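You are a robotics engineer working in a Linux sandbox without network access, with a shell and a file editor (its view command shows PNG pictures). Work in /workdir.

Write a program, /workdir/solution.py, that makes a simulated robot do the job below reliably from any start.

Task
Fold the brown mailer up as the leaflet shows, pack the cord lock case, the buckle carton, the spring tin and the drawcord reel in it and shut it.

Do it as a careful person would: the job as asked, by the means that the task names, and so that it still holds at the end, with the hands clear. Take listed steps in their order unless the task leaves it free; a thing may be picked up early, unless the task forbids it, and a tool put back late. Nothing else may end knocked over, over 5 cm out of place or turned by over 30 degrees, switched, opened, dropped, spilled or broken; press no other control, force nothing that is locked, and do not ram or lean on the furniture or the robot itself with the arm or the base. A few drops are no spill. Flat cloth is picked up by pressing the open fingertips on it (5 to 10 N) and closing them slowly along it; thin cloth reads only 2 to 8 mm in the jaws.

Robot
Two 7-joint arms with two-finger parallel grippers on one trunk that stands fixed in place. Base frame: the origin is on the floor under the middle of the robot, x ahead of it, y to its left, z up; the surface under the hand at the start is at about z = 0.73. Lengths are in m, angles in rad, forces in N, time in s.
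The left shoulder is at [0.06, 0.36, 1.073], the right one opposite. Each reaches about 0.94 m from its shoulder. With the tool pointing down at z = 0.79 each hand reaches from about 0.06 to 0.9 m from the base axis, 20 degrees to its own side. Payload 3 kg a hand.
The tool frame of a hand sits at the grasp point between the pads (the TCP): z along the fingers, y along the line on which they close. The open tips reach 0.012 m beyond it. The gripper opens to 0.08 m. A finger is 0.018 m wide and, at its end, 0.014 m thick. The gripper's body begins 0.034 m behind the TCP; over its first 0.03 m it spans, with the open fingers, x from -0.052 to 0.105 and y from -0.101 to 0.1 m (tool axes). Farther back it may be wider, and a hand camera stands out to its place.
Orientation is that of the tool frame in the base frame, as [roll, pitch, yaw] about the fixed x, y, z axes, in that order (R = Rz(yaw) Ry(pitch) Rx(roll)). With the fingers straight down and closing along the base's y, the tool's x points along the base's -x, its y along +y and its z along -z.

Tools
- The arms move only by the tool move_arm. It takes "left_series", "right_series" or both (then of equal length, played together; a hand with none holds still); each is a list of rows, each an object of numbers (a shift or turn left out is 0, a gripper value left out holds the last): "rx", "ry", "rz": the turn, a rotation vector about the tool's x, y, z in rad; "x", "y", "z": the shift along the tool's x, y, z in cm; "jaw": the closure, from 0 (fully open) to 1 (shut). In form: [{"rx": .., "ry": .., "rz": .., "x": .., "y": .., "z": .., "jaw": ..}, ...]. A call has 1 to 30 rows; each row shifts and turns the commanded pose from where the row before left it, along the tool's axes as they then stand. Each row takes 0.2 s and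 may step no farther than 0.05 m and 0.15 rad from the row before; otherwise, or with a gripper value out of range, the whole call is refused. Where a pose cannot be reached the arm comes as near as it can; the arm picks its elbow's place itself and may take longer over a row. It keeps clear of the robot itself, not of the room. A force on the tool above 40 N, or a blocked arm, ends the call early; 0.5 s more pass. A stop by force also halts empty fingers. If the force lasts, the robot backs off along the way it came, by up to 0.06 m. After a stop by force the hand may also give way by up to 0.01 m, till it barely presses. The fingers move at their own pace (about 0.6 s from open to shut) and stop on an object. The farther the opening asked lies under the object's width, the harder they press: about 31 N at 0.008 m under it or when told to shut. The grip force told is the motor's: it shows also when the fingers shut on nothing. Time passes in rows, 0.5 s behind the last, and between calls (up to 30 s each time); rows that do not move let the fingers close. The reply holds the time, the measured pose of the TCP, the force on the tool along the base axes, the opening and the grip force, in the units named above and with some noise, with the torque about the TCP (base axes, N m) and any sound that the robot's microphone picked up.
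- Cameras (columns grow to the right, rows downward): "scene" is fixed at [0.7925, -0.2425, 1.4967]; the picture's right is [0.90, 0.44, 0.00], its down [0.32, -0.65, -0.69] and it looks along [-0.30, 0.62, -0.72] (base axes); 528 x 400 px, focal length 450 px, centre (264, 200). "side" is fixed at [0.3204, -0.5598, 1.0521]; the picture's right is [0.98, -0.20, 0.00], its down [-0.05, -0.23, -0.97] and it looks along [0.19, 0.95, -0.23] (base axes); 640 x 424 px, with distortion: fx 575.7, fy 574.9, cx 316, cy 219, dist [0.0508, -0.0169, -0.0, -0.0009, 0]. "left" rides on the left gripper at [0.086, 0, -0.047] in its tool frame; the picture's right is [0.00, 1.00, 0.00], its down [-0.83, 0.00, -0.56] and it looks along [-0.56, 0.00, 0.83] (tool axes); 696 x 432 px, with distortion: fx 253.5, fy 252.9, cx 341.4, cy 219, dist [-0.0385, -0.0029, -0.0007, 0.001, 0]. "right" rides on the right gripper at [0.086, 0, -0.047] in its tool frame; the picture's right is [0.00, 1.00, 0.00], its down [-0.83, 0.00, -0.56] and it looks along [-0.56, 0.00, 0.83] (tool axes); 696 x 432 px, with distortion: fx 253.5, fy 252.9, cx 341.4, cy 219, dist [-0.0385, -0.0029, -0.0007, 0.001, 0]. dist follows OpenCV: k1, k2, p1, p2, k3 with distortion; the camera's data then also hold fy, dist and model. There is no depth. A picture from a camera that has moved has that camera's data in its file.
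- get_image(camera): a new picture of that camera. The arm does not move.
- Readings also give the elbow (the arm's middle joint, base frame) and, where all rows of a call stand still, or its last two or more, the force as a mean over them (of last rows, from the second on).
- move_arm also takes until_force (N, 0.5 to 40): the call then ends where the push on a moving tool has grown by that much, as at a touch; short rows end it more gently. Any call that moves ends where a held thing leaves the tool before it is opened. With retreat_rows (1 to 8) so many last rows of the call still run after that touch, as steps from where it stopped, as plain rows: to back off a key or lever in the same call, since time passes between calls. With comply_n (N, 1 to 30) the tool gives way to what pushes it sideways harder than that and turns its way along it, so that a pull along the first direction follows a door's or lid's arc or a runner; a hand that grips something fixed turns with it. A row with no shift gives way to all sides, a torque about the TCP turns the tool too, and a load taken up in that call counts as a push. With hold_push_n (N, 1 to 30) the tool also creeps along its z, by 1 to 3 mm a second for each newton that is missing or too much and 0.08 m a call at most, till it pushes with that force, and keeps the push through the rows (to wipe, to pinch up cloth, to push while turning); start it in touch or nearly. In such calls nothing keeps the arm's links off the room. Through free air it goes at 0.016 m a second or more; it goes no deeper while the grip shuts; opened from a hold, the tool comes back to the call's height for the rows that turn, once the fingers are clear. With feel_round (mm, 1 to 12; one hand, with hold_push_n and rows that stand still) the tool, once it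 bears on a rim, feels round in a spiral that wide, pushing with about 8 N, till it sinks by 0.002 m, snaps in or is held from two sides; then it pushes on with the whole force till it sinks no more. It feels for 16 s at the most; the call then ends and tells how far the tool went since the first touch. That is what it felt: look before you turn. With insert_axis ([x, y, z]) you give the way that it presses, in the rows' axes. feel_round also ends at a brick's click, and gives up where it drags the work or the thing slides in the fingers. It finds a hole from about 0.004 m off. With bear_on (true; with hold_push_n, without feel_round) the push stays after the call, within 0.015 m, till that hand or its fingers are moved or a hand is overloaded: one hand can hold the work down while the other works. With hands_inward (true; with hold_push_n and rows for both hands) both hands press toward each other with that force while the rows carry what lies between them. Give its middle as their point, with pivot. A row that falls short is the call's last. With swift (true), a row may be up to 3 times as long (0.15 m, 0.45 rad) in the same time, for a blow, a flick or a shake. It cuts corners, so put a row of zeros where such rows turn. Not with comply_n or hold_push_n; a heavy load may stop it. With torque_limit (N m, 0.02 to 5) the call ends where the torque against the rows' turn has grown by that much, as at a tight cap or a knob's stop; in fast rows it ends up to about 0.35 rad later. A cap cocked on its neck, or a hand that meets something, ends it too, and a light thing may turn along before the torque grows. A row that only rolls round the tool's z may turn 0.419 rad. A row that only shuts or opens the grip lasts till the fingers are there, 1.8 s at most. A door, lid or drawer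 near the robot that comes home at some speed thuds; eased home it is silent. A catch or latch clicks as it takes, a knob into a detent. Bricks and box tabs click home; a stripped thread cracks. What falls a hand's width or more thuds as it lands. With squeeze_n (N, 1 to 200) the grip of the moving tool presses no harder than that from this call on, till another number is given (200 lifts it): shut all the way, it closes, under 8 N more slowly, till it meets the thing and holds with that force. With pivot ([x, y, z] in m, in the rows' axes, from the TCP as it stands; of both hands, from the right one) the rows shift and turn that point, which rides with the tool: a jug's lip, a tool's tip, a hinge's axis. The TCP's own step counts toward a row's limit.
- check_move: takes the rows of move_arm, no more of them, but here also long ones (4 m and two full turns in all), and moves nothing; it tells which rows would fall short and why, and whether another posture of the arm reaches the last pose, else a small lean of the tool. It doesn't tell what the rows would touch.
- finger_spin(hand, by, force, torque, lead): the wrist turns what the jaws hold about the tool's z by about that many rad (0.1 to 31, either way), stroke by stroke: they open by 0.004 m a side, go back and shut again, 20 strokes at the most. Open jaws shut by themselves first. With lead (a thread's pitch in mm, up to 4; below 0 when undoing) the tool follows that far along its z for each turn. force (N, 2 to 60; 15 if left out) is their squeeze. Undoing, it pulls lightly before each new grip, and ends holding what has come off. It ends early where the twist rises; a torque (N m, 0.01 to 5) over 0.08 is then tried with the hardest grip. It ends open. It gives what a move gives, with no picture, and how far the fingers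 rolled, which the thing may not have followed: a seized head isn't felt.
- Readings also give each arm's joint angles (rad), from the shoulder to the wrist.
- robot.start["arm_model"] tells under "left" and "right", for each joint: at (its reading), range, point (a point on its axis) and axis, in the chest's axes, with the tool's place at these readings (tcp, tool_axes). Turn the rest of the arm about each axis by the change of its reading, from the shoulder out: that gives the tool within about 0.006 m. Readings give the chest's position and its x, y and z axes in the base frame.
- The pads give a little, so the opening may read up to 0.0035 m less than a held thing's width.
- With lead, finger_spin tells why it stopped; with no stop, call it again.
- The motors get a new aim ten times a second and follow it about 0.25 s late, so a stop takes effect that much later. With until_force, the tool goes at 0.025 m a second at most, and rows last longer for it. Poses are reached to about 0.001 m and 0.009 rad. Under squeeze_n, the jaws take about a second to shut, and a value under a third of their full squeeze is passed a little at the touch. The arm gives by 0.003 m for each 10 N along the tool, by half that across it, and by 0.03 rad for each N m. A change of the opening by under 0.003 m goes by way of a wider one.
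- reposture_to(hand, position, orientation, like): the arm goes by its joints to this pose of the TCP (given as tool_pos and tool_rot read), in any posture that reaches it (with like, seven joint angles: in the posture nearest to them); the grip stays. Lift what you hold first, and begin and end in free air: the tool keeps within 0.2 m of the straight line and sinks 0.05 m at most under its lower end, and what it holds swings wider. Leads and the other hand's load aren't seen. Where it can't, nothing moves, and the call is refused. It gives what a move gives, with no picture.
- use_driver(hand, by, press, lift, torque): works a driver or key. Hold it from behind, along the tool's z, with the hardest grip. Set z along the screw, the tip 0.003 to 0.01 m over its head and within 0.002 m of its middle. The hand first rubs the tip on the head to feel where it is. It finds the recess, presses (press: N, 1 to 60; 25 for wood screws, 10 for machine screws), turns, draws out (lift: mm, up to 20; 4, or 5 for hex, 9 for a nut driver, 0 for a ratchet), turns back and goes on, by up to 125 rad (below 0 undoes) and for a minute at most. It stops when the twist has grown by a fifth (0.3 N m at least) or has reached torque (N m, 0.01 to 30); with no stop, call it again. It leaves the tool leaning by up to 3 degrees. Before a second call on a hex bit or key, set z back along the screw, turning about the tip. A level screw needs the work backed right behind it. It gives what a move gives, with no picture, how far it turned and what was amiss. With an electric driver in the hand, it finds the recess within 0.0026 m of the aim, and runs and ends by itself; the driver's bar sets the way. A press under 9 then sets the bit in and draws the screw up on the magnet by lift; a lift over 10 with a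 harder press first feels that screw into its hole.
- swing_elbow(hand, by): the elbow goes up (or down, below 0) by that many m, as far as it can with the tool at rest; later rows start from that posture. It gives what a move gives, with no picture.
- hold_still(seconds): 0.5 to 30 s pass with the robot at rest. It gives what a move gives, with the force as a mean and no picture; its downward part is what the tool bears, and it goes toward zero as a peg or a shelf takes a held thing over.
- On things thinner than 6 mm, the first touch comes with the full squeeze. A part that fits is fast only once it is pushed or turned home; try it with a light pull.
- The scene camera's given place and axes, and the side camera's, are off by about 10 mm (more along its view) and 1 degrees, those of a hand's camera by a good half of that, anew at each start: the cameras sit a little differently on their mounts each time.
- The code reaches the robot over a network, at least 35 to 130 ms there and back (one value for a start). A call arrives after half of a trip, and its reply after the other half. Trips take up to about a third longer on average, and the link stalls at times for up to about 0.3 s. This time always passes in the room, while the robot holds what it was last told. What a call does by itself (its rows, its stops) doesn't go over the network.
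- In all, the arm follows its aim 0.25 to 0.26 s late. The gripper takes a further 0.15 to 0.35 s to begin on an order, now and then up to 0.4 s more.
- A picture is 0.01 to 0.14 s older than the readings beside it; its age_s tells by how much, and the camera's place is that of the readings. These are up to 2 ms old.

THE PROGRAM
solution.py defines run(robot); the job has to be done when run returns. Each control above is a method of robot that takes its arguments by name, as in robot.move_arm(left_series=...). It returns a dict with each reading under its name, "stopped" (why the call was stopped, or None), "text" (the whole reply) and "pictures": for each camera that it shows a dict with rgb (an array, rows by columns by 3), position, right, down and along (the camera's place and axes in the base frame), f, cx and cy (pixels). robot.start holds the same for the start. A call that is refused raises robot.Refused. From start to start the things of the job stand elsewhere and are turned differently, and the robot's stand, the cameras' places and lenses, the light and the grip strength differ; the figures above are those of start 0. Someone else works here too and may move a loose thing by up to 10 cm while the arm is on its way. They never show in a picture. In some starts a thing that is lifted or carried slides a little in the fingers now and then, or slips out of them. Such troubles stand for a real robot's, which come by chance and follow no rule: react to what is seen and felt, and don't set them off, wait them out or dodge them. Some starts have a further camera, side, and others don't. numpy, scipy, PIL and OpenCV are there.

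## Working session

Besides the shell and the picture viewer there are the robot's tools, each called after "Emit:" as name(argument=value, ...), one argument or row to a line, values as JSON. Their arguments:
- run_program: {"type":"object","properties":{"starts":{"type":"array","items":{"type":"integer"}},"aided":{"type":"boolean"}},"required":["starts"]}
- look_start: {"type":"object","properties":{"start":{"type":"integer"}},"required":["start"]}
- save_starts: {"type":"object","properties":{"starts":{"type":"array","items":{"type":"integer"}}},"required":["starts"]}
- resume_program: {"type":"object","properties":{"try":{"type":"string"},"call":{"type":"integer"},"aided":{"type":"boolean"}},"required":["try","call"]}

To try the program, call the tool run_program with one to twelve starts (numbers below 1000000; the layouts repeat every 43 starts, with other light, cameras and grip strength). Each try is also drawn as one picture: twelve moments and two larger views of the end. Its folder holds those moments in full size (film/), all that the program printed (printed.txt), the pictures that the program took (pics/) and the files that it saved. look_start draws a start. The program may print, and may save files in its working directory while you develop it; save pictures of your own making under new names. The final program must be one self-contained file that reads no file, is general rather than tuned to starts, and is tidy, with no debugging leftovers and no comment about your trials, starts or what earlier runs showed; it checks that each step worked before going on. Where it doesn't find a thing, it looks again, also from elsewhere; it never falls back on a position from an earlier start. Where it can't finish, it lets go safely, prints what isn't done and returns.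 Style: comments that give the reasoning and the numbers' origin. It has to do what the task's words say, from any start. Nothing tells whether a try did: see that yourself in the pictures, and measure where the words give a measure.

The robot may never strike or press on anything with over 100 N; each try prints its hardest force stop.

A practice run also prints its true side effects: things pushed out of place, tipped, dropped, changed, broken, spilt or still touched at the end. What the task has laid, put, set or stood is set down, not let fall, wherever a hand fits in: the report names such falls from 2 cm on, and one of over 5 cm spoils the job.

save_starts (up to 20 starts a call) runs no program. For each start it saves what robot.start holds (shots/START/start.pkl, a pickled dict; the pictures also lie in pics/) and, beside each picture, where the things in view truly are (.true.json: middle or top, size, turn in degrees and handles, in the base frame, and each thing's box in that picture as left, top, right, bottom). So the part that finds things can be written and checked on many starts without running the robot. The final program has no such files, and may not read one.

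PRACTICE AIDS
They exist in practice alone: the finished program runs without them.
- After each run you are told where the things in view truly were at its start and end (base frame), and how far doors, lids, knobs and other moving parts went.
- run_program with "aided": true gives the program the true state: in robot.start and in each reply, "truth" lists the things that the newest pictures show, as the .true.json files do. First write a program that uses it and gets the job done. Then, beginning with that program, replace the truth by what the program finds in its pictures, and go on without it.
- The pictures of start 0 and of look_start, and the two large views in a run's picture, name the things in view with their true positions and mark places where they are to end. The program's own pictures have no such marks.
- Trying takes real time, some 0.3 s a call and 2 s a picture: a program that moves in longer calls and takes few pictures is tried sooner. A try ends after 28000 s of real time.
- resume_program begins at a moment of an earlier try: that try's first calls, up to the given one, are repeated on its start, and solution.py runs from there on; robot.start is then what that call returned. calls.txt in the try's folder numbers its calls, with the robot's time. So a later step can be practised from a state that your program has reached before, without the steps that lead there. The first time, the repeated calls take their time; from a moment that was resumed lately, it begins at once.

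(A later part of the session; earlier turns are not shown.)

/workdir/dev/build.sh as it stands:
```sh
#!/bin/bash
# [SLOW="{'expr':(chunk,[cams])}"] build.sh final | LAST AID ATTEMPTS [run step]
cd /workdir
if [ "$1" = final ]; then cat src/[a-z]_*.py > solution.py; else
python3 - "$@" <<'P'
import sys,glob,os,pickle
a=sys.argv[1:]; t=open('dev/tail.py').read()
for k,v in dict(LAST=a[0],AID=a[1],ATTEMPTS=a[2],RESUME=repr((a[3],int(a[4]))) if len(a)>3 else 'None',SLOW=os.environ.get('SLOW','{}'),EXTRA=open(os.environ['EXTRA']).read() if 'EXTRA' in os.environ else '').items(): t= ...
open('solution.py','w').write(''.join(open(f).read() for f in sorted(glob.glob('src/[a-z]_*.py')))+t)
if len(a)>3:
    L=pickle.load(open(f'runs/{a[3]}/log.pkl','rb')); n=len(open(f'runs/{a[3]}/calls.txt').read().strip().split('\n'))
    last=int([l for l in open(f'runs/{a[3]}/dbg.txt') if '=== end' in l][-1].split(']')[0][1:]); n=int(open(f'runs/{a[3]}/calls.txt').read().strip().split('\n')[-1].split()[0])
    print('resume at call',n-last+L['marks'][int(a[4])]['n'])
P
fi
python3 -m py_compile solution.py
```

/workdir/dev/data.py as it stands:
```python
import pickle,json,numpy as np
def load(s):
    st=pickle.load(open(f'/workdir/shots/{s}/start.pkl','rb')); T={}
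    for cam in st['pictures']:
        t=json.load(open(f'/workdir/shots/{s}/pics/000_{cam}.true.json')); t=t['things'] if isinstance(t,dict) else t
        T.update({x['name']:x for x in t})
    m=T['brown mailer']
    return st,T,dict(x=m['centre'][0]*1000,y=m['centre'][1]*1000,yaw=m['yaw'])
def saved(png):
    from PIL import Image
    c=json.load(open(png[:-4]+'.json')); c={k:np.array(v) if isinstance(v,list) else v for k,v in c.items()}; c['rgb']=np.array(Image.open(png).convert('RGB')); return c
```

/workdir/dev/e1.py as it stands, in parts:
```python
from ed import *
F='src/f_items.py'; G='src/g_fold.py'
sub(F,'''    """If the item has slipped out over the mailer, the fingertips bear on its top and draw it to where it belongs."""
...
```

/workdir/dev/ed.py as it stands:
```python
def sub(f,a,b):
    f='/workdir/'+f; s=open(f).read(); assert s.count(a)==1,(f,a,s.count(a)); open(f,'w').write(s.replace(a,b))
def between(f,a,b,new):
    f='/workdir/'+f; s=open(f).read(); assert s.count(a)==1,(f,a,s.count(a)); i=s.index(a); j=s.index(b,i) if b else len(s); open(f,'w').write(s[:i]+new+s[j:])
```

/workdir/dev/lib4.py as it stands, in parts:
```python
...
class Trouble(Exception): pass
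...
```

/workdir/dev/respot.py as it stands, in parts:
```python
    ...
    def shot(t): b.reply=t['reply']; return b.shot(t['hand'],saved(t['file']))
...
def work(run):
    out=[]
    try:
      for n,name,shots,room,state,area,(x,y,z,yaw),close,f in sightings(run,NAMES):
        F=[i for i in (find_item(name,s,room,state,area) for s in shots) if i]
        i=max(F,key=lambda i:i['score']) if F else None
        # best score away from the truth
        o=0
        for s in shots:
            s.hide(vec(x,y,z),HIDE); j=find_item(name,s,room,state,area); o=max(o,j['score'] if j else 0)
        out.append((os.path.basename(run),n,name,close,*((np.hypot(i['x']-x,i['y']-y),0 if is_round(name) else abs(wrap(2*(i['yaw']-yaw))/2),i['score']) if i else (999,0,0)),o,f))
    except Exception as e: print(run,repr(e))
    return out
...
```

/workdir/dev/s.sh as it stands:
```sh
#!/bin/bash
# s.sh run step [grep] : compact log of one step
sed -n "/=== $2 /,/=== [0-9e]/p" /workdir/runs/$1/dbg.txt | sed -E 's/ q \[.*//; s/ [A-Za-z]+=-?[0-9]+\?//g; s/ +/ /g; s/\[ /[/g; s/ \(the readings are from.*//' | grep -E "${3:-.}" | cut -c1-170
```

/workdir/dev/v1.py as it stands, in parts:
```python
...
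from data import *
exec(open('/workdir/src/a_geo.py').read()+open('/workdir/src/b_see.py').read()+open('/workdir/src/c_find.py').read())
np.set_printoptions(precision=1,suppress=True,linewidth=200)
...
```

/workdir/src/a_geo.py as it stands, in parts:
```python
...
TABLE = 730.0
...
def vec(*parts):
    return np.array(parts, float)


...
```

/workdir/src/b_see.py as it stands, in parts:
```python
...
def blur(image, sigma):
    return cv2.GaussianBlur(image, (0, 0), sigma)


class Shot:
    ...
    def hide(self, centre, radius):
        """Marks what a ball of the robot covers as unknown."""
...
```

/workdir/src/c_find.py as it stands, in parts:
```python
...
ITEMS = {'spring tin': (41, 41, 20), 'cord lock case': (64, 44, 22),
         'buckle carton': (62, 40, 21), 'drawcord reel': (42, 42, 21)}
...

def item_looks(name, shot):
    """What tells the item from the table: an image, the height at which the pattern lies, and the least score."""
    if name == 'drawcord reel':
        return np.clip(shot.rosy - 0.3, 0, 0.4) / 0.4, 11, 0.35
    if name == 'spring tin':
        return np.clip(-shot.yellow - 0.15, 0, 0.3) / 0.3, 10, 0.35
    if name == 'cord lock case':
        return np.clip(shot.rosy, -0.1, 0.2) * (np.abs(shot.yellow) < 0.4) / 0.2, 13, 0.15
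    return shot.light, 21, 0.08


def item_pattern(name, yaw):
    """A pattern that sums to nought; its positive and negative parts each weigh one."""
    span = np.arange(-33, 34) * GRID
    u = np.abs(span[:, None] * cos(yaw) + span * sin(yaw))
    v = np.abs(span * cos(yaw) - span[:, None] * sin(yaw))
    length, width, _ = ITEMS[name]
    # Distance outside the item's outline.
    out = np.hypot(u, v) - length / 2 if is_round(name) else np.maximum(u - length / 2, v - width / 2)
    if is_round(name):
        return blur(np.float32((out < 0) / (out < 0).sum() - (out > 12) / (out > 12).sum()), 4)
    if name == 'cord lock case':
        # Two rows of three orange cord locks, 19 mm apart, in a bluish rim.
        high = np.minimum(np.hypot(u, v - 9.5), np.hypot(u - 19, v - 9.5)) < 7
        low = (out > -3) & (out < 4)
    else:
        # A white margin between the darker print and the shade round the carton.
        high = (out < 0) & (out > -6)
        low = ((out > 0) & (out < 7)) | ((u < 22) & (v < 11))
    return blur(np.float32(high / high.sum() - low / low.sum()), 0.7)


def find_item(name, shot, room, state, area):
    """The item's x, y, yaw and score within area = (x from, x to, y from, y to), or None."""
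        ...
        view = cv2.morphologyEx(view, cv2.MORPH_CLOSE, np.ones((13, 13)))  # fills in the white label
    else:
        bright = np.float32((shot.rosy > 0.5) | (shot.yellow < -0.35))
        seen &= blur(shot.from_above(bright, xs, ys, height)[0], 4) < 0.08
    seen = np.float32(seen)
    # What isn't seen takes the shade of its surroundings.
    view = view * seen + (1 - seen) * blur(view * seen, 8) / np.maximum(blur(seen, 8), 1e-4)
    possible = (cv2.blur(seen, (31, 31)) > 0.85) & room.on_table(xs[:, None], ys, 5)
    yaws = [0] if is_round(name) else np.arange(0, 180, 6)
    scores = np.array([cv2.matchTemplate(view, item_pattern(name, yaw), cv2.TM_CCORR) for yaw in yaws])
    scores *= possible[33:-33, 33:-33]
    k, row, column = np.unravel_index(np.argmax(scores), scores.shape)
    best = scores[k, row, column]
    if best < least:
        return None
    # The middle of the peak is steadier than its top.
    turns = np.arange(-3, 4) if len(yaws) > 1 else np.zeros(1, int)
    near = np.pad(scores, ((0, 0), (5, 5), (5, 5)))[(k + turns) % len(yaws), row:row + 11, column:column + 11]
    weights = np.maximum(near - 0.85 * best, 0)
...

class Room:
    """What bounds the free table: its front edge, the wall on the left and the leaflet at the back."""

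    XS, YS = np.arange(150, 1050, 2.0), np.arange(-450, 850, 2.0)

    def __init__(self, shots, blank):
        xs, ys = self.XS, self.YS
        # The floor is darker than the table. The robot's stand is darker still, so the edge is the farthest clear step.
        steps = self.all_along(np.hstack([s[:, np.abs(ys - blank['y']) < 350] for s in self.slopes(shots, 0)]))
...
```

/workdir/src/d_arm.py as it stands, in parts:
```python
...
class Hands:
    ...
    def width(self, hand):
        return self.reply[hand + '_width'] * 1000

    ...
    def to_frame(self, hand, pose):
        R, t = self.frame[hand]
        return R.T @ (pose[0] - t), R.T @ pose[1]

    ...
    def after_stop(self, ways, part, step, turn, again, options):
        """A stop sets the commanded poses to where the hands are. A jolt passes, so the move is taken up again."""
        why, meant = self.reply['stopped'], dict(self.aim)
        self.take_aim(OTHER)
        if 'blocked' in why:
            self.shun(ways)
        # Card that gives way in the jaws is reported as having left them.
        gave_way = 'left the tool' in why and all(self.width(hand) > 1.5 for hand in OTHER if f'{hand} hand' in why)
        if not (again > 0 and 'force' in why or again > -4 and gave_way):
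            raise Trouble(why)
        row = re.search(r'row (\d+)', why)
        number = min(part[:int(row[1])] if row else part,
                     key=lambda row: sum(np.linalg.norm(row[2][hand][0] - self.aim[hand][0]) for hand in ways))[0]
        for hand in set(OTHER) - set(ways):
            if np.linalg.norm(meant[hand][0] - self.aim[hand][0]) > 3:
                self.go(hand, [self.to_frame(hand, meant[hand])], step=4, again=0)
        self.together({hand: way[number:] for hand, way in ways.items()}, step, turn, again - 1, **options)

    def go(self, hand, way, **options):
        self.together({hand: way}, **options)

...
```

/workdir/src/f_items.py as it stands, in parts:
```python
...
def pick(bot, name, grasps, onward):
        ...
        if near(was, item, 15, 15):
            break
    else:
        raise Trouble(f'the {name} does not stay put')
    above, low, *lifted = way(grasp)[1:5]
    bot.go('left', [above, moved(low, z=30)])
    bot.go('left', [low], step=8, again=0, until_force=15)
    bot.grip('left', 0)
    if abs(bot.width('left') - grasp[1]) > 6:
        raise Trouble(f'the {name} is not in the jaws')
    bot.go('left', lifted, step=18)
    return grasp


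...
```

```bash
cd /workdir/dev && cat > /tmp/xa.py <<'E'
_src=open('/workdir/src/c_find.py').read()
_src=_src[_src.index('def item_looks'):_src.index('class Room')]
MODE=os.environ['MODE']
if 'L' in MODE: _src=_src.replace("return shot.light, 21","return np.exp(shot.light - np.median(shot.light)), 21")
if 'I' in MODE: _src=_src.replace("""    yaws = [0]""","""    if name == 'buckle carton':
        strokes = cv2.morphologyEx(view, cv2.MORPH_BLACKHAT, np.ones((7, 7)))
        possible = possible * np.minimum(1, cv2.blur(strokes, (15, 15)) / 0.14)
    yaws = [0]""")
if 'G' in MODE: _src=_src.replace("""    scores *= poss""","""    if name == 'buckle carton':
        strokes = np.minimum(cv2.morphologyEx(view, cv2.MORPH_BLACKHAT, np.ones((7, 7))), 0.35)
        scores = np.sqrt(np.maximum(0,scores)*np.maximum(0,[cv2.matchTemplate(strokes, item_pattern('print', yaw), cv2.TM_CCORR) for yaw in yaws]))
    scores *= poss""").replace("""    else:
        # A white""","""    elif name == 'print':
        high = (u < 21) & (v > 2.5) & (v < 10.5)
        low = (out > -6) & (out < -1)
    else:
        # A white""").replace("""    length, width, _ = ITEMS[name]
""","""    length, width, _ = ITEMS.get(name,(62,40,21)); is_round=lambda n:length==width
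""")
exec(_src.replace("21, 0.08","21, 0.02"))
E
for m in L LI G LG; do echo $m; MODE=$m X=/tmp/xa.py python3 respot.py 'buckle carton' | head -5; done
```

```text
L
buckle carton far 56 bad 0 err [1.1 2.2 2.5] yaw [1.  1.1] score [0.15 0.16 0.24] other [0.09 0.12 0.14] ratio [0.58 0.59]
buckle carton close 77 bad 1 err [1.3 2.2 3.7] yaw [1.2 2. ] score [0.22 0.24 0.28] other [0.05 0.12 0.14] ratio [0.43 0.52]
   088_start217 344 buckle carton True [29.02  1.74  0.24  0.06] 390_left.png
LI
buckle carton far 56 bad 0 err [1.1 2.3 3.7] yaw [1.  1.3] score [0.05 0.07 0.24] other [0.   0.03 0.04] ratio [0.1  0.14]
buckle carton close 77 bad 0 err [1.3 2.3 3.7] yaw [1.2 2. ] score [0.22 0.24 0.28] other [0.   0.04 0.07] ratio [0.15 0.28]
G
buckle carton far 56 bad 0 err [1.  2.  2.9] yaw [0.9 1.3] score [0.09 0.13 0.22] other [0.06 0.07 0.07] ratio [0.4  0.53]
buckle carton close 77 bad 0 err [1.2 2.2 3.4] yaw [0.9 1.3] score [0.21 0.22 0.23] other [0.04 0.1  0.12] ratio [0.41 0.52]
LG
buckle carton far 56 bad 0 err [1.  2.  2.8] yaw [0.8 1.3] score [0.09 0.11 0.21] other [0.04 0.05 0.06] ratio [0.31 0.4 ]
buckle carton close 77 bad 0 err [1.3 2.2 3.4] yaw [0.9 1.2] score [0.21 0.21 0.23] other [0.03 0.07 0.1 ] ratio [0.3  0.45]
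```

```bash
cd /workdir/dev && python3 - <<'E'
s=open('/tmp/xa.py').read()
s=s.replace('exec(_src','''_src=_src.replace("""    if best < least:""","""    rr,cc=np.indices(scores.shape[1:]); SECOND[0]=(scores*(np.hypot(rr-row,cc-column)>7)).max()
    if best < least:""").replace('/ 0.14)','/ NORM)')
SECOND=[0]; NORM=float(os.environ.get('NORM',0.14))
exec(_src''')
open('/tmp/xa.py','w').write(s)
s=open('respot.py').read()
s=s.replace("            s.hide(vec(x,y,z),HIDE); j=find_item(name,s,room,state,area); o=max(o,j['score'] if j else 0)","            if 'SECOND' in globals(): find_item(name,s,room,state,area); o=max(o,SECOND[0]); continue\n            s.hide(vec(x,y,z),HIDE); j=find_item(name,s,room,state,area); o=max(o,j['score'] if j else 0)")
open('respot.py','w').write(s)
E
for m in LI LG; do echo $m; NORM=0.11 MODE=$m X=/tmp/xa.py python3 respot.py 'buckle carton' | head -6; done;  MODE= X=/tmp/xa.py python3 respot.py 'cord lock case' | head -5
```

```text
LI
buckle carton far 56 bad 0 err [1.1 2.3 3.7] yaw [1.  1.1] score [0.06 0.1  0.24] other [0.12 0.16 0.18] ratio [0.61 0.69]
buckle carton close 77 bad 0 err [1.3 2.3 3.7] yaw [1.2 2. ] score [0.22 0.24 0.28] other [0.14 0.17 0.18] ratio [0.69 0.72]
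LG
buckle carton far 56 bad 0 err [1.  2.  2.8] yaw [0.8 1.3] score [0.09 0.11 0.21] other [0.12 0.15 0.15] ratio [0.69 0.76]
buckle carton close 77 bad 0 err [1.3 2.2 3.4] yaw [0.9 1.2] score [0.21 0.21 0.23] other [0.13 0.15 0.15] ratio [0.64 0.69]
cord lock case far 54 bad 0 err [1.  1.9 2.1] yaw [1.4 1.7] score [0.45 0.49 0.59] other [0.35 0.45 0.46] ratio [0.66 0.72]
cord lock case close 59 bad 0 err [1.5 3.3 3.4] yaw [0.8 1. ] score [0.53 0.67 0.73] other [0.45 0.5  0.53] ratio [0.63 0.65]
```

```bash
cd /workdir/dev && python3 - <<'E'
from ed import *
sub('src/c_find.py',"""    return shot.light, 21, 0.08
""","""    # From afar the carton's print blurs, and it scores less.
    return np.exp(shot.light - np.median(shot.light)), 21, 0.04 if shot.place[2] > TABLE + 250 else 0.11
""")
sub('src/c_find.py',"""    yaws = [0] if""","""    if name == 'buckle carton':
        # A deep shadow may pass for the print, but only thin strokes vanish under a closing. They darken it by 11 % or more.
        strokes = cv2.morphologyEx(view, cv2.MORPH_BLACKHAT, np.ones((7, 7)))
        possible = possible * np.minimum(1, cv2.blur(strokes, (15, 15)) / 0.11)
    yaws = [0] if""")
sub('src/f_items.py',"""    if abs(bot.width('left') - grasp[1]) > 6:
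        raise Trouble(f'the {name} is not in the jaws')""","""    if abs(bot.width('left') - grasp[1]) > 6:
        del bot.items[name]
        raise Trouble(f'the {name} is not in the jaws')""")
E
python3 respot.py 'buckle carton'; cd ..; cat src/h_run.py; for a in "222 7 228" "222 8 286" "225 7 248"; do set -- $a; echo "--- $a"; dev/s.sh 088_start$1 $2 | grep -B5 -A4 "^\[$3\] STOP" | cut -c1-180; done
```

```text
buckle carton far 56 bad 0 err [1.1 2.3 3.7] yaw [1.  1.1] score [0.06 0.1  0.24] other [0.   0.   0.05] ratio [0.   0.18]
buckle carton close 77 bad 0 err [1.3 2.3 3.7] yaw [1.2 2. ] score [0.22 0.24 0.28] other [0. 0. 0.] ratio [0. 0.]


# ---------------------------------------------------------------- the job

STEPS = [('finding the things', survey),
         ('making room', make_room),
         ('raising the front wall', raise_front),
         ('bending the back crease', tip_up_base),
         ('raising the back wall', raise_back),
         ('folding in the left ears', lambda bot: prepare_side(bot, 'left')),
         ('folding in the right ears', lambda bot: prepare_side(bot, 'right')),
         ('rolling in the right wall', roll_right),
         ('rolling in the left wall', roll_left),
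         *[(f'packing the {name}', lambda bot, name=name: pack(bot, name)) for name in PACKING],
         ('bending the tuck', bend_tuck),
         ('bending the left wing', lambda bot: bend_wing(bot, 'left')),
         ('bending the right wing', lambda bot: bend_wing(bot, 'right')),
         ('shutting the lid', shut_lid)]
ATTEMPTS = 6


def achieve(bot, name, step):
    """Tries a step till its checks pass; before each new attempt the hands let go and the mailer is found anew."""
    bot.leeway = 20
    for attempt in range(ATTEMPTS):
        try:
            if attempt and bot.place:
                bot.look_from_both_sides()
            step(bot)
            return True
        except (Trouble, bot.robot.Refused) as trouble:
            print(f'{name}: {trouble}')
            bot.let_go()
            if isinstance(trouble, OutOfReach):
                bot.leeway = 7
    return False


def run(robot):
    bot = Bot(robot)
    for number, (name, step) in enumerate(STEPS):
        if not achieve(bot, name, step):
            print('Not done:', ', '.join(name for name, _ in STEPS[number:]))
            return
    print('The mailer is folded, packed and shut.')
--- 222 7 228
[223] approach:1018 l [-68 -68 101] e [1.4 0.4 -1.6] F [0.6 0.5 -0.2] w 49.8 | B=82 rbe=89 lO=30 lfe=71 F=82 rO=89 rP=76 rI=94 rfe=89 M(-1,0,1) y-0 t0
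[224] pinch:1527 l [-68 -62 51] e [0. -0.6 -0.4] F [0.3 0.2 0. ] w 49.8 | lbe=74 rbe=89 lO=30 lfe=71 F=82 rO=89 rP=76 rI=94 rfe=89 M(-1,0,1) y-0 t0
[225] pinch:1528 l [-68 -62 51] e [0. -0.8 -0.2] F [-0.3 -0.8 1.5] w 2.8 | lbe=74 rbe=89 lO=30 lfe=71 F=82 rO=89 rP=76 rI=95 rfe=89 M(-1,0,1) y-0 t0
[226] set_front:1870 l [-68 -56 48] e [-0.3 -0.6 3.4] F [0.3 -2.1 10.2] w 2.8 | lbe=74 rbe=89 lO=10 lfe=69 F=89 rO=89 rP=76 rI=95 rfe=89 M(-1,0,1) y-0 t0
[227] STOP stopped in row 1 (right hand): the held thing left the tool; the commanded pose is now the measured one
[228] STOP stopped in row 1 (left hand): the force on the tool passed its limit at 40 N
[228] after_stop:757 l [-69 -56 51] e [0. 0. 0.] F [0.6 0.3 1. ] w 2.8 | lbe=74 rbe=90 lO=10 lfe=69 F=89 rO=90 rP=78 rI=103 rfe=90 M(-1,0,2) y-0 t0
[228] seat_wall:1903 r [90 -22 37] e [0. 0. 0.] F [0.1 -0.1 0.7] w 9.1 | lbe=74 rbe=90 lO=10 lfe=69 F=89 rO=90 rP=78 rI=103 rfe=90 M(-1,-1,2) y0 t0
rolling in the right wall: stopped in row 1 (left hand): the force on the tool passed its limit at 40 N
[229] release:1037 l [-96 -56 120] e [-0.3 -0.1 -0.8] F [-0.9 0.1 0.6] w 49.9 | B=83 rbe=90 lfe=68 F=83 rO=90 rP=78 rI=102 rfe=90 M(-1,0,2) y-0 t0
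--- 222 8 286
[280] fold_left_flap:1966 l [-244 -28 58] e [-0.1 0.3 0.1] F [0.4 0.4 0.6] w 0.2 | B=89 rbe=90 F=90 rO=90 rP=87 rI=92 rfe=90 M(-1,-1,2) y0 t0
[282] fold_left_flap:1967 l [-112 -12 103] e [-0.8 0.2 -0.5] F [-0.4 -0.3 0.9] w 0.2 | lO=87 lfe=89 F=89 lP=4 lI=3 rO=90 rP=87 rI=92 rfe=90 M(-1,1,2) y-1 t0
[283] fold_left_flap:1969 l [-78 -12 75] e [0.5 0.1 0.3] F [-0.7 0.7 0.9] w 54.6 | lbe=90 lO=90 lfe=90 F=90 lP=79 lI=10 rO=90 rP=87 rI=92 rfe=90 M(-1,1,1) y-1 t0
[284] fold_left_flap:1970 l [-72 -12 47] e [-0.1 0.5 0. ] F [-0.1 -0.7 1.7] w 49.5 | lbe=90 lO=90 lfe=90 F=90 lP=95 lI=27 rO=90 rP=87 rI=92 rfe=90 M(-1,-0,1) y0 t0
[285] seat_wall:1883 l [-87 -12 34] e [0.5 0.1 2.1] F [3. -1.3 6.7] w 18.3 | lbe=90 lO=90 lfe=90 F=90 lP=83 lI=83 rO=90 rP=87 rI=92 rfe=90 M(-1,-0,1) y-1 t0
[286] STOP stopped in row 1 (right hand): the force on the tool passed its limit at 40 N
[287] STOP stopped in row 2 (left hand): the held thing left the tool; the commanded pose is now the measured one
[288] after_stop:758 r [68 -56 48] e [0.5 0.6 3.5] F [0.9 0.5 6.7] w 2.7 | lbe=90 lO=90 lfe=90 F=90 lP=71 lI=102 rO=90 rP=87 rI=92 rfe=90 M(-1,1,2) y-1 t0
[288] after_stop:757 r [68 -56 48] e [0.5 0.6 3.5] F [0.9 0.5 6.7] w 2.7 | lbe=90 lO=90 lfe=90 F=90 lP=71 lI=102 rO=90 rP=87 rI=92 rfe=90 M(-1,1,2) y-1 t0
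[289] after_stop:758 l [-88 -12 32] e [-0.5 0.7 2.3] F [-2.3 -1. 4.9] w 14.4 | lbe=90 lO=90 lfe=90 F=90 lP=72 lI=101 rO=90 rP=87 rI=92 rfe=90 M(-1,-0,1) y-1 t0
--- 225 7 248
[243] swing r cost 1.1 [1.3 -0.1 -0.7 2.3 -0.1 0.9 0.7] 
[244] LOOK r 0.98 err(-0.7,0.5) -0.3 lfe73(+5) rfe73(+4) rO52(+4) rP10(-46) rI69(+43)
[245] approach:1018 r [100 -22 102] e [0.5 0.2 -0.2] F [0.5 0.1 -0.5] w 80.1 | rbe=72 lO=17 lbe=73 lfe=68 rO=45 rP=56 rI=26 rfe=69 M(1,-1,2) y0 t0
[246] push_curled:1860 r [71 -22 83] e [4.8 1.3 6.7] F [9.9 -4.6 21.2] w 79.5 | rbe=80 lO=18 lbe=83 lfe=80 rO=66 rP=84 rI=12 rfe=82 M(-11,1,1) y0 t0
[247] square_up:1980 l [-98 0 59] e [0.3 3. 6.2] F [-2.7 3.1 17.8] w 43.7 | rbe=87 lO=15 lbe=86 lfe=81 rO=66 rP=86 rI=19 rfe=86 M(-10,2,1) y-0 t0
[248] STOP stopped in row 19 (right hand): the force on the tool passed its limit at 49 N
[249] after_stop:757 l [-98 0 59] e [-0.3 3.8 6.4] F [-3.7 4.9 24.7] w 44.1 | rbe=87 lO=15 lbe=85 lfe=79 rO=69 rP=78 rI=34 rfe=87 M(-10,2,1) y-0 t0
[250] STOP stopped in row 14 (right hand): the force on the tool passed its limit at 44 N
[251] after_stop:757 l [-98 0 59] e [-0.8 4.2 6.7] F [-2.6 7.5 24. ] w 43.5 | rbe=87 lO=16 lbe=84 lfe=70 rO=70 rP=76 rI=36 rfe=86 M(-10,3,1) y-0 t0
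[252] STOP stopped in row 14 (right hand): the force on the tool passed its limit at 48 N
```

```bash
cd /workdir && sed -n 118,216p src/d_arm.py
```

```text
        start = robot.start
        self.arm = {hand: Arm(start['arm_model'][hand], start['chest position'], start['chest axes']) for hand in OTHER}
        # Rows are steps from the commanded pose, so that pose is kept track of.
        self.aim = {hand: self.measured(hand) for hand in OTHER}
        self.came_from = dict(self.aim)  # where the last swing ended: a way out if the hand is held up
        self.frame = {hand: (np.eye(3), TABLE * Z) for hand in OTHER}
        self.room = None
        self.high = 200  # the height at which the hands travel
        self.gripped_at = dict.fromkeys(OTHER, np.inf)  # the height at which the jaws last gripped
        self.clicks = 0
        self.shunned = {hand: [] for hand in OTHER}  # postures in which the arm was held up

    # ---- readings

    def measured(self, hand):
        return (np.array(self.reply[hand + '_tool_pos']) * 1000,
                Rotation.from_euler('xyz', self.reply[hand + '_tool_rot']).as_matrix())

    def joints(self, hand):
        return np.array([self.reply[hand + '_joint angles']])

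    def balls(self, hand):
        return self.arm[hand].balls(self.joints(hand))

    def width(self, hand):
        return self.reply[hand + '_width'] * 1000

    def force(self, hand):
        return self.frame[hand][0].T @ self.reply[hand + '_ft_force']

    def to_base(self, hand, waypoint):
        R, t = self.frame[hand]
        return t + R @ waypoint[0], R @ waypoint[1]

    def to_frame(self, hand, pose):
        R, t = self.frame[hand]
        return R.T @ (pose[0] - t), R.T @ pose[1]

    def pose(self, hand):
        return self.to_frame(hand, self.aim[hand])

    def short(self, hand):
        """How far the hand is held back from its commanded place."""
        return self.to_frame(hand, self.measured(hand))[0] - self.pose(hand)[0]

    def set_frame(self, hand, place):
        self.frame[hand] = rot(Z, place['yaw']), vec(place['x'], place['y'], TABLE)

    # ---- straight moves

    def rows(self, ways, step, turn):
        """For each row: the number of the waypoint it leads to, each hand's row, and where the hands then are."""
        rows, at = [], {hand: self.aim[hand] for hand in ways}
        for number, waypoints in enumerate(zip(*ways.values())):
            goals = [self.to_base(hand, waypoint) for hand, waypoint in zip(ways, waypoints)]
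            count = max(len(between(at[hand], goal, step, turn)) for hand, goal in zip(ways, goals))
            for poses in zip(*[between(at[hand], goal, step, turn, count) for hand, goal in zip(ways, goals)]):
                row = {}
                for hand, waypoint, pose in zip(ways, waypoints, poses):
                    (p, R), at[hand] = at[hand], pose
                    values = np.r_[R.T @ (pose[0] - p) / 10, Rotation.from_matrix(R.T @ pose[1]).as_rotvec()]
                    row[hand] = dict(zip(('x', 'y', 'z', 'rx', 'ry', 'rz'), values.tolist()))
                    if len(waypoint) > 2 and waypoint[2] is not None:
                        row[hand]['jaw'] = float(np.clip(1 - waypoint[2] / 80, 0, 1))
                rows.append((number, row, dict(at)))
        return rows

    def together(self, ways, step=45, turn=0.145, again=2, **options):
        """Moves each given hand along its way, at most step mm and turn rad to a row."""
        rows = self.rows(ways, step, turn)
        while rows:
            count = 30
            if 'left' in ways and self.room:
                count = self.keep_elbow_off_wall([at['left'] for _, _, at in rows[:count]])
            part, rows = rows[:count], rows[count:]
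            self.reply = self.robot.move_arm(**{hand + '_series': [row[hand] for _, row, _ in part] for hand in ways},
                                             **options)
            self.clicks += self.reply['text'].count('click')
            self.aim.update(part[-1][2])
            if self.reply['stopped']:
                return self.after_stop(ways, part, step, turn, again, options)
        for hand in ways:
            if np.linalg.norm(self.short(hand)) > 17:
                self.take_aim(ways)
                self.shun([hand])
                raise Trouble(f'the {hand} hand fell short')

    def keep_elbow_off_wall(self, poses):
        """The elbow drifts as the hand moves. Where it would meet the wall, it is first swung up and away.

        Returns how many of the poses the hand may go through before the elbow is checked again.
        """
        turns = Rotation.from_matrix([a[1].T @ b[1] for a, b in zip([self.aim['left']] + poses, poses)]).magnitude()
        for _ in range(6):
            q = self.joints('left')
            for pose in poses:
                q = np.vstack([q, self.arm['left'].solve(q[-1:], *pose)[0]])
            clearance = self.room.clearance(some(self.arm['left'].balls(q), UPPER_ARM, WRIST))
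            margin = clearance[1:] - min(3, clearance[0] - 1)
```

```bash
cd /workdir/dev && python3 - <<'E'
from ed import *
sub('src/d_arm.py',"self.go(hand, [self.to_frame(hand, meant[hand])], step=4, again=0)","self.go(hand, [self.to_frame(hand, meant[hand])], step=4, again=again - 1)")
E
(time python3 mock2.py 0 7 18) 2>&1 | tail -8; (CURL=1 python3 mock2.py 3 22) 2>&1 | tail -5; cd ..; dev/build.sh final; cp -r src bak/src_089; python3 -m pyflakes solution.py 2>&1 | head; wc solution.py
```

```text
0 X420/490 Y124 sim 641 cpu 13 [c]   3:c11 5:c13s0.02j0.6 7:c56s0.01
7 X397/490 Y124 sim 656 cpu 15 [cb]   1:c13 3:c14 5:c14s0.01j0.6 7:c57s0.01 9:c10 11:c12
18 X401/490 Y24 sim 664 cpu 14 [sb]   1:c11r1 3:c14 5:c13 7:c24 8:c12 12:c14

real	0m42.973s
user	0m40.571s
sys	0m2.009s
3 X420/490 Y188 sim 673 cpu 16 [cb]   3:c14 5:c15s0.00
22 X420/490 Y40 sim 616 cpu 13 []   3:c13 16:s0.00j0.9
python3.13: No module named pyflakes
  2221  14506 108576 solution.py
```

```bash
cd /workdir && for r in runs/088*; do echo -n "$(basename $r) "; awk '/===/{s=$3} /swing . cost/{if($5>15) printf "%s:%s%s ", s,$3,$5}' $r/dbg.txt; echo; done
```

```text
088_start215 7:r67.9 
088_start216 7:r47.1 
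088_start217 0:l15.5 7:r35.1 
088_start218 7:r88.7 
088_start219 7:r28.3 
088_start220 3:r16.1 7:r66.8 
088_start221 7:r63.1 12:l56.3 
088_start222 3:r15.9 7:r64.1 
088_start223 2:r34.3 7:r48.3 
088_start224 7:r47.5 11:l19.5 
088_start225 5:r19.3 7:r34.9 
088_start226 7:r33.1 
```

Emit:
run_program(
  starts=[227,228,229,230,231,232,233,234,235,236,237,238],
)

```text
start 227: the program ran to its end; ended at 721 s after 379 calls; force stops 0; side effects: none; picture: runs/089_start227/film.png
truly, at the start (base frame, m): brown mailer middle [0.372, 0.156, 0.731], turned -92.0 degrees; cord lock case middle [0.706, 0.538, 0.741], turned 34.0 degrees; brown mailer inside top [0.376, 0.155, 0.733], turned -92.0 degrees; buckle carton middle [0.383, 0.535, 0.74], turned 55.0 degrees; spring tin middle [0.481, 0.478, 0.74], turned 66.0 degrees; drawcord reel middle [0.623, 0.358, 0.74], turned -30.0 degrees; brown mailer right lid wing middle [0.536, 0.045, 0.731], turned to 0.0 degrees (shut 90.0, open 0.0); brown mailer right back ear middle [0.451, 0.038, 0.731], turned to 0.0 degrees (shut 90.0, open 0.0); brown mailer right wall top middle [0.366, 0.001, 0.731], turned to 0.0 degrees (shut 90.0, open 0.0); brown mailer lid middle [0.54, 0.149, 0.731], turned to -0.0 degrees (shut 90.0, open 0.0); brown mailer right outer wall middle [0.367, 0.033, 0.731], turned to -0.0 degrees (shut 90.0, open 0.0); brown mailer right inner wall middle [0.365, -0.031, 0.731], turned to 0.0 degrees (shut 90.0, open 0.0); brown mailer back wall middle [0.457, 0.152, 0.731], turned to -0.0 degrees (shut 90.0, open 0.0); liner ring middle [0.425, -0.165, 0.75], turned -90.0 degrees; brown mailer tuck flap middle [0.619, 0.145, 0.731], turned to -0.0 degrees (shut 90.0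, open 0.0); brown mailer right front ear middle [0.285, 0.045, 0.731], turned to -0.0 degrees (shut 90.0, open 0.0)
truly, at the end (base frame, m): brown mailer middle [0.489, 0.128, 0.731], turned -90.0 degrees; cord lock case middle [0.754, 0.501, 0.741], turned 33.0 degrees; brown mailer inside top [0.493, 0.128, 0.733], turned -90.0 degrees; buckle carton middle [0.383, 0.535, 0.74], turned 55.0 degrees; spring tin middle [0.515, 0.086, 0.743], turned 105.0 degrees; drawcord reel middle [0.623, 0.358, 0.74], turned -30.0 degrees; brown mailer right lid wing middle [0.552, 0.025, 0.844], turned to 0.4 degrees (shut 90.0, open 0.0); brown mailer left lid wing middle [0.553, 0.231, 0.844], turned to -1.2 degrees (shut 90.0, open 0.0); brown mailer tuck flap middle [0.554, 0.128, 0.922], turned to 0.7 degrees (shut 90.0, open 0.0); brown mailer right wall top middle [0.489, 0.038, 0.79], turned to 80.4 degrees (shut 90.0, open 0.0); brown mailer left wall top middle [0.489, 0.218, 0.79], turned to 87.3 degrees (shut 90.0, open 0.0); brown mailer lid middle [0.552, 0.128, 0.843], turned to 3.7 degrees (shut 90.0, open 0.0); brown mailer right outer wall middle [0.489, 0.034, 0.761], turned to 89.6 degrees (shut 90.0, open 0.0); brown mailer right inner wall middle [0.489, 0.041, 0.762], turned to 98.8 degrees (shut 90.0, open 0.0); brown mailer left outer wall middle [0.489, 0.221, 0.761], turned to 89.5 degrees (shut 90.0, open 0.0); brown mailer right front ear middle [0.457, 0.038, 0.759], turned to 89.5 degrees (shut 90.0, open 0.0)
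truly, parts that move: brown mailer right lid wing turns from 90 (shut) to 0 (open) degrees: 0 at the start, -0.4 to 0.5 on the way, 0.4 at the end; brown mailer right back ear turns from 90 (shut) to 0 (open) degrees: 0 at the start, 0 to 145.1 on the way, 89.4 at the end; brown mailer right wall top turns from 90 (shut) to 0 (open) degrees: 0 at the start, -0.5 to 89.8 on the way, 80.4 at the end; brown mailer lid turns from 90 (shut) to 0 (open) degrees: -0 at the start, -0 to 11.5 on the way, 3.7 at the end; brown mailer right outer wall turns from 90 (shut) to 0 (open) degrees: -0 at the start, -0 to 94 on the way, 89.6 at the end; brown mailer right inner wall turns from 90 (shut) to 0 (open) degrees: 0 at the start, 0 to 110.7 on the way, 98.8 at the end; brown mailer back wall turns from 90 (shut) to 0 (open) degrees: -0 at the start, -0 to 84.3 on the way, 84.3 at the end; brown mailer tuck flap turns from 90 (shut) to 0 (open) degrees: -0 at the start, -0 to 2 on the way, 0.7 at the end
raising the front wall: the front stands at -2 degrees
raising the front wall: the front stands at -2 degrees
packing the cord lock case: the cord lock case is not in the jaws
packing the cord lock case: the cord lock case is no longer there
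packing the cord lock case: the left arm cannot reach
packing the cord lock case: the left arm cannot reach
packing the cord lock case: the left arm cannot reach
packing the cord lock case: the left arm cannot reach
Not done: packing the cord lock case, packing the buckle carton, packing the drawcord reel, bending the tuck, bending the left wing, bending the right wing, shutting the lid

start 228: the program ran to its end; ended at 772 s after 398 calls; force stops 1, the hardest at 40 N; side effects: none; picture: runs/089_start228/film.png
truly, at the start (base frame, m): brown mailer middle [0.483, 0.067, 0.731], turned -59.0 degrees; cord lock case middle [0.648, 0.37, 0.741], turned 87.0 degrees; brown mailer inside top [0.486, 0.069, 0.733], turned -59.0 degrees; buckle carton middle [0.767, 0.368, 0.74], turned -1.0 degrees; spring tin middle [0.507, 0.355, 0.74], turned -108.0 degrees; drawcord reel middle [0.461, 0.42, 0.74], turned -178.0 degrees; brown mailer right back ear middle [0.613, 0.011, 0.731], turned to 0.0 degrees (shut 90.0, open 0.0); brown mailer right lid wing middle [0.68, 0.064, 0.731], turned to 0.0 degrees (shut 90.0, open 0.0); brown mailer right wall top middle [0.562, -0.066, 0.731], turned to 0.0 degrees (shut 90.0, open 0.0); brown mailer right inner wall middle [0.578, -0.094, 0.731], turned to 0.0 degrees (shut 90.0, open 0.0); brown mailer right outer wall middle [0.545, -0.039, 0.731], turned to -0.0 degrees (shut 90.0, open 0.0); brown mailer left lid wing middle [0.574, 0.241, 0.731], turned to 0.0 degrees (shut 90.0, open 0.0); brown mailer left inner wall middle [0.387, 0.227, 0.731], turned to 0.0 degrees (shut 90.0, open 0.0); brown mailer left back ear middle [0.495, 0.207, 0.731], turned to 0.0 degrees (shut 90.0,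 open 0.0); brown mailer left wall top middle [0.403, 0.2, 0.731], turned to 0.0 degrees (shut 90.0, open 0.0); brown mailer back wall middle [0.555, 0.11, 0.731], turned to -0.0 degrees (shut 90.0, open 0.0)
truly, at the end (base frame, m): brown mailer middle [0.474, 0.033, 0.731], turned -88.0 degrees; cord lock case middle [0.502, 0.057, 0.744], turned 92.0 degrees; brown mailer inside top [0.478, 0.033, 0.733], turned -88.0 degrees; buckle carton middle [0.451, -0.008, 0.743], turned 92.0 degrees; spring tin middle [0.503, -0.009, 0.743], turned -95.0 degrees; drawcord reel middle [0.449, 0.065, 0.743], turned -146.0 degrees; brown mailer left wall top middle [0.471, 0.123, 0.79], turned to 88.5 degrees (shut 90.0, open 0.0); brown mailer right wall top middle [0.477, -0.057, 0.79], turned to 85.3 degrees (shut 90.0, open 0.0); brown mailer left lid wing middle [0.477, 0.113, 0.767], turned to 94.3 degrees (shut 90.0, open 0.0); brown mailer left outer wall middle [0.471, 0.126, 0.761], turned to 89.5 degrees (shut 90.0, open 0.0); brown mailer right lid wing middle [0.482, -0.047, 0.767], turned to 94.1 degrees (shut 90.0, open 0.0); brown mailer left back ear middle [0.504, 0.124, 0.761], turned to 89.4 degrees (shut 90.0, open 0.0); brown mailer right outer wall middle [0.477, -0.061, 0.761], turned to 89.5 degrees (shut 90.0, open 0.0); brown mailer left inner wall middle [0.471, 0.119, 0.761], turned to 90.8 degrees (shut 90.0, open 0.0); brown mailer right inner wall middle [0.477, -0.054, 0.762], turned to 94.0 degrees (shut 90.0, open 0.0); brown mailer right back ear middle [0.51, -0.056, 0.761], turned to 89.4 degrees (shut 90.0, open 0.0)
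truly, parts that move: brown mailer right back ear turns from 90 (shut) to 0 (open) degrees: 0 at the start, 0 to 145.6 on the way, 89.4 at the end; brown mailer right lid wing turns from 90 (shut) to 0 (open) degrees: 0 at the start, -1.7 to 172 on the way, 94.1 at the end; brown mailer right wall top turns from 90 (shut) to 0 (open) degrees: 0 at the start, -0.4 to 96.7 on the way, 85.3 at the end; brown mailer right inner wall turns from 90 (shut) to 0 (open) degrees: 0 at the start, 0 to 110.9 on the way, 94 at the end; brown mailer right outer wall turns from 90 (shut) to 0 (open) degrees: -0 at the start, -0 to 92.1 on the way, 89.5 at the end; brown mailer left lid wing turns from 90 (shut) to 0 (open) degrees: 0 at the start, -1.5 to 172 on the way, 94.3 at the end; brown mailer left inner wall turns from 90 (shut) to 0 (open) degrees: 0 at the start, 0 to 111.6 on the way, 90.8 at the end; brown mailer left back ear turns from 90 (shut) to 0 (open) degrees: 0 at the start, 0 to 146.5 on the way, 89.4 at the end
raising the front wall: stopped in row 28 (right hand): the force on the tool passed its limit at 40 N (the readings are from after the stop); the commanded pose is now the measured one
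The mailer is folded, packed and shut.

start 229: the program ran to its end; ended at 718 s after 376 calls; force stops 0; side effects: none; picture: runs/089_start229/film.png
truly, at the start (base frame, m): brown mailer middle [0.445, 0.042, 0.731], turned -105.0 degrees; cord lock case middle [0.594, 0.366, 0.741], turned 161.0 degrees; brown mailer inside top [0.449, 0.041, 0.733], turned -105.0 degrees; buckle carton middle [0.603, 0.237, 0.74], turned -28.0 degrees; spring tin middle [0.689, 0.253, 0.74], turned -149.0 degrees; drawcord reel middle [0.462, 0.468, 0.74], turned 38.0 degrees; brown mailer lid middle [0.606, -0.002, 0.731], turned to -0.0 degrees (shut 90.0, open 0.0); brown mailer tuck flap middle [0.683, -0.023, 0.731], turned to -0.0 degrees (shut 90.0, open 0.0); brown mailer back wall middle [0.526, 0.02, 0.731], turned to -0.0 degrees (shut 90.0, open 0.0); brown mailer left lid wing middle [0.634, 0.097, 0.731], turned to 0.0 degrees (shut 90.0, open 0.0); brown mailer right lid wing middle [0.58, -0.102, 0.731], turned to 0.0 degrees (shut 90.0, open 0.0); brown mailer left back ear middle [0.555, 0.13, 0.731], turned to 0.0 degrees (shut 90.0, open 0.0); brown mailer right back ear middle [0.495, -0.09, 0.731], turned to 0.0 degrees (shut 90.0, open 0.0); mailer leaflet middle [0.862, -0.005, 0.863], turned -95.0 degrees; brown mailer left inner wall middle [0.494, 0.222, 0.731], turned to 0.0 degrees (shut 90.0, open 0.0); brown mailer left front ear middle [0.395, 0.174, 0.731], turned to -0.0 degrees (shut 90.0, open 0.0)
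truly, at the end (base frame, m): brown mailer middle [0.479, 0.032, 0.731], turned -88.0 degrees; cord lock case middle [0.506, 0.055, 0.744], turned -88.0 degrees; brown mailer inside top [0.483, 0.032, 0.733], turned -88.0 degrees; buckle carton middle [0.457, -0.01, 0.743], turned 92.0 degrees; spring tin middle [0.507, -0.012, 0.743], turned -54.0 degrees; drawcord reel middle [0.453, 0.064, 0.743], turned -50.0 degrees; brown mailer left wall top middle [0.476, 0.122, 0.79], turned to 90.0 degrees (shut 90.0, open 0.0); brown mailer right wall top middle [0.482, -0.058, 0.79], turned to 89.5 degrees (shut 90.0, open 0.0); brown mailer left lid wing middle [0.481, 0.113, 0.767], turned to 93.9 degrees (shut 90.0, open 0.0); brown mailer right lid wing middle [0.487, -0.048, 0.767], turned to 94.0 degrees (shut 90.0, open 0.0); brown mailer left outer wall middle [0.476, 0.126, 0.761], turned to 89.5 degrees (shut 90.0, open 0.0); brown mailer right outer wall middle [0.482, -0.061, 0.761], turned to 89.5 degrees (shut 90.0, open 0.0); brown mailer left back ear middle [0.509, 0.123, 0.761], turned to 89.4 degrees (shut 90.0, open 0.0); brown mailer left inner wall middle [0.476, 0.119, 0.761], turned to 89.3 degrees (shut 90.0, open 0.0); brown mailer right inner wall middle [0.482, -0.054, 0.761], turned to 89.8 degrees (shut 90.0, open 0.0); brown mailer right front ear middle [0.45, -0.059, 0.759], turned to 89.5 degrees (shut 90.0, open 0.0)
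truly, parts that move: brown mailer lid turns from 90 (shut) to 0 (open) degrees: -0 at the start, -0.9 to 95 on the way, 94.9 at the end; brown mailer tuck flap turns from 90 (shut) to 0 (open) degrees: -0 at the start, -3 to 104.5 on the way, 84 at the end; brown mailer back wall turns from 90 (shut) to 0 (open) degrees: -0 at the start, -0.1 to 91.3 on the way, 85.9 at the end; brown mailer left lid wing turns from 90 (shut) to 0 (open) degrees: 0 at the start, -1.5 to 172 on the way, 93.9 at the end; brown mailer right lid wing turns from 90 (shut) to 0 (open) degrees: 0 at the start, -1.8 to 172 on the way, 94 at the end; brown mailer left back ear turns from 90 (shut) to 0 (open) degrees: 0 at the start, 0 to 144.4 on the way, 89.4 at the end; brown mailer right back ear turns from 90 (shut) to 0 (open) degrees: 0 at the start, 0 to 143.2 on the way, 89.5 at the end; brown mailer left inner wall turns from 90 (shut) to 0 (open) degrees: 0 at the start, 0 to 110.2 on the way, 89.3 at the end
The mailer is folded, packed and shut.

start 230: the program ran to its end; ended at 745 s after 385 calls; force stops 0; side effects: none; picture: runs/089_start230/film.png
truly, at the start (base frame, m): brown mailer middle [0.559, 0.171, 0.731], turned 37.0 degrees; cord lock case middle [0.466, 0.496, 0.741], turned 155.0 degrees; brown mailer inside top [0.556, 0.175, 0.733], turned 37.0 degrees; buckle carton middle [0.613, 0.51, 0.74], turned -99.0 degrees; spring tin middle [0.605, 0.43, 0.74], turned 25.0 degrees; drawcord reel middle [0.83, 0.433, 0.74], turned 171.0 degrees; brown mailer left front ear middle [0.518, 0.036, 0.731], turned to -0.0 degrees (shut 90.0, open 0.0); brown mailer left outer wall middle [0.461, 0.097, 0.731], turned to -0.0 degrees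 (shut 90.0, open 0.0); brown mailer front wall middle [0.61, 0.104, 0.731], turned to 0.0 degrees (shut 90.0, open 0.0); brown mailer left wall top middle [0.435, 0.078, 0.731], turned to 0.0 degrees (shut 90.0, open 0.0); brown mailer left inner wall middle [0.41, 0.059, 0.731], turned to 0.0 degrees (shut 90.0, open 0.0); brown mailer left back ear middle [0.418, 0.169, 0.731], turned to 0.0 degrees (shut 90.0, open 0.0); brown mailer tuck flap middle [0.41, 0.368, 0.731], turned to -0.0 degrees (shut 90.0, open 0.0); brown mailer back wall middle [0.508, 0.239, 0.731], turned to -0.0 degrees (shut 90.0, open 0.0); brown mailer right front ear middle [0.7, 0.174, 0.731], turned to -0.0 degrees (shut 90.0, open 0.0); liner ring middle [0.575, -0.215, 0.75], turned -90.0 degrees
truly, at the end (base frame, m): brown mailer middle [0.52, 0.085, 0.731], turned -89.0 degrees; cord lock case middle [0.548, 0.108, 0.744], turned 92.0 degrees; brown mailer inside top [0.524, 0.085, 0.733], turned -89.0 degrees; buckle carton middle [0.5, 0.044, 0.743], turned 91.0 degrees; spring tin middle [0.548, 0.042, 0.743], turned 32.0 degrees; drawcord reel middle [0.495, 0.117, 0.743], turned 172.0 degrees; brown mailer left wall top middle [0.518, 0.175, 0.79], turned to 89.0 degrees (shut 90.0, open 0.0); brown mailer right wall top middle [0.522, -0.006, 0.79], turned to 84.5 degrees (shut 90.0, open 0.0); brown mailer left lid wing middle [0.519, 0.165, 0.767], turned to 93.6 degrees (shut 90.0, open 0.0); brown mailer left outer wall middle [0.518, 0.178, 0.761], turned to 89.5 degrees (shut 90.0, open 0.0); brown mailer right lid wing middle [0.522, 0.005, 0.767], turned to 95.3 degrees (shut 90.0, open 0.0); brown mailer right outer wall middle [0.522, -0.009, 0.761], turned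 to 89.5 degrees (shut 90.0, open 0.0); brown mailer left inner wall middle [0.518, 0.171, 0.761], turned to 90.3 degrees (shut 90.0, open 0.0); brown mailer right inner wall middle [0.522, -0.002, 0.762], turned to 94.7 degrees (shut 90.0, open 0.0); brown mailer left back ear middle [0.549, 0.175, 0.759], turned to 89.5 degrees (shut 90.0, open 0.0); brown mailer right back ear middle [0.553, -0.005, 0.759], turned to 89.5 degrees (shut 90.0, open 0.0)
truly, parts that move: brown mailer left front ear turns from 90 (shut) to 0 (open) degrees: -0 at the start, -0.3 to 90 on the way, 89.5 at the end; brown mailer left outer wall turns from 90 (shut) to 0 (open) degrees: -0 at the start, -0 to 90.4 on the way, 89.5 at the end; brown mailer front wall turns from 90 (shut) to 0 (open) degrees: 0 at the start, 0 to 124.5 on the way, 88.8 at the end; brown mailer left wall top turns from 90 (shut) to 0 (open) degrees: 0 at the start, 0 to 89 on the way, 89 at the end; brown mailer left inner wall turns from 90 (shut) to 0 (open) degrees: 0 at the start, 0 to 105.7 on the way, 90.3 at the end; brown mailer left back ear turns from 90 (shut) to 0 (open) degrees: 0 at the start, 0 to 145.1 on the way, 89.5 at the end; brown mailer tuck flap turns from 90 (shut) to 0 (open) degrees: -0 at the start, -2.8 to 112.1 on the way, 89.1 at the end; brown mailer back wall turns from 90 (shut) to 0 (open) degrees: -0 at the start, -0.2 to 91.3 on the way, 90.8 at the end
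The mailer is folded, packed and shut.

start 231: the program ran to its end; ended at 701 s after 360 calls; force stops 0; side effects: none; picture: runs/089_start231/film.png
truly, at the start (base frame, m): brown mailer middle [0.457, 0.111, 0.731], turned 151.0 degrees; cord lock case middle [0.507, 0.41, 0.741], turned 21.0 degrees; brown mailer inside top [0.455, 0.107, 0.733], turned 151.0 degrees; buckle carton middle [0.689, 0.282, 0.74], turned -110.0 degrees; spring tin middle [0.518, 0.323, 0.74], turned 32.0 degrees; drawcord reel middle [0.599, 0.362, 0.74], turned -98.0 degrees; brown mailer left wall top middle [0.592, 0.035, 0.731], turned to 0.0 degrees (shut 90.0, open 0.0); brown mailer left outer wall middle [0.564, 0.051, 0.731], turned to -0.0 degrees (shut 90.0, open 0.0); brown mailer left inner wall middle [0.62, 0.019, 0.731], turned to 0.0 degrees (shut 90.0, open 0.0); brown mailer left back ear middle [0.516, -0.018, 0.731], turned to 0.0 degrees (shut 90.0, open 0.0); brown mailer left front ear middle [0.598, 0.127, 0.731], turned to -0.0 degrees (shut 90.0, open 0.0); brown mailer back wall middle [0.416, 0.037, 0.731], turned to -0.0 degrees (shut 90.0, open 0.0); brown mailer right front ear middle [0.398, 0.239, 0.731], turned to -0.0 degrees (shut 90.0, open 0.0); brown mailer front wall middle [0.498, 0.184, 0.731], turned to 0.0 degrees (shut 90.0, open 0.0); brown mailer left lid wing middle [0.465, -0.087, 0.731], turned to 0.0 degrees (shut 90.0, open 0.0); mailer leaflet middle [0.842, 0.143, 0.863], turned -93.0 degrees
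truly, at the end (base frame, m): brown mailer middle [0.48, 0.039, 0.731], turned -88.0 degrees; cord lock case middle [0.508, 0.063, 0.744], turned -87.0 degrees; brown mailer inside top [0.484, 0.04, 0.733], turned -88.0 degrees; buckle carton middle [0.459, -0.001, 0.743], turned -87.0 degrees; spring tin middle [0.509, -0.002, 0.743], turned 108.0 degrees; drawcord reel middle [0.451, 0.073, 0.743], turned -125.0 degrees; brown mailer left wall top middle [0.476, 0.13, 0.79], turned to 86.7 degrees (shut 90.0, open 0.0); brown mailer right wall top middle [0.484, -0.051, 0.79], turned to 83.3 degrees (shut 90.0, open 0.0); brown mailer left lid wing middle [0.483, 0.12, 0.767], turned to 94.9 degrees (shut 90.0, open 0.0); brown mailer left outer wall middle [0.476, 0.133, 0.761], turned to 89.5 degrees (shut 90.0, open 0.0); brown mailer left back ear middle [0.51, 0.131, 0.761], turned to 89.4 degrees (shut 90.0, open 0.0); brown mailer left inner wall middle [0.476, 0.126, 0.761], turned to 92.6 degrees (shut 90.0, open 0.0); brown mailer right lid wing middle [0.49, -0.04, 0.767], turned to 96.1 degrees (shut 90.0, open 0.0); brown mailer right outer wall middle [0.484, -0.054, 0.761], turned to 89.5 degrees (shut 90.0, open 0.0); brown mailer left front ear middle [0.445, 0.128, 0.759], turned to 89.5 degrees (shut 90.0, open 0.0); brown mailer right inner wall middle [0.484, -0.047, 0.762], turned to 96.0 degrees (shut 90.0, open 0.0)
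truly, parts that move: brown mailer left wall top turns from 90 (shut) to 0 (open) degrees: 0 at the start, 0 to 89.4 on the way, 86.7 at the end; brown mailer left outer wall turns from 90 (shut) to 0 (open) degrees: -0 at the start, -0 to 90.4 on the way, 89.5 at the end; brown mailer left inner wall turns from 90 (shut) to 0 (open) degrees: 0 at the start, 0 to 112.2 on the way, 92.6 at the end; brown mailer left back ear turns from 90 (shut) to 0 (open) degrees: 0 at the start, -0.1 to 146.2 on the way, 89.4 at the end; brown mailer left front ear turns from 90 (shut) to 0 (open) degrees: -0 at the start, -0 to 126.4 on the way, 89.5 at the end; brown mailer back wall turns from 90 (shut) to 0 (open) degrees: -0 at the start, -0 to 91.3 on the way, 85.2 at the end; brown mailer right front ear turns from 90 (shut) to 0 (open) degrees: -0 at the start, -0 to 97.7 on the way, 89.5 at the end; brown mailer front wall turns from 90 (shut) to 0 (open) degrees: 0 at the start, 0 to 124.6 on the way, 89.5 at the end
raising the front wall: the front stands at 85 degrees
The mailer is folded, packed and shut.

start 232: the program ran to its end; ended at 713 s after 363 calls; force stops 0; side effects: none; picture: runs/089_start232/film.png
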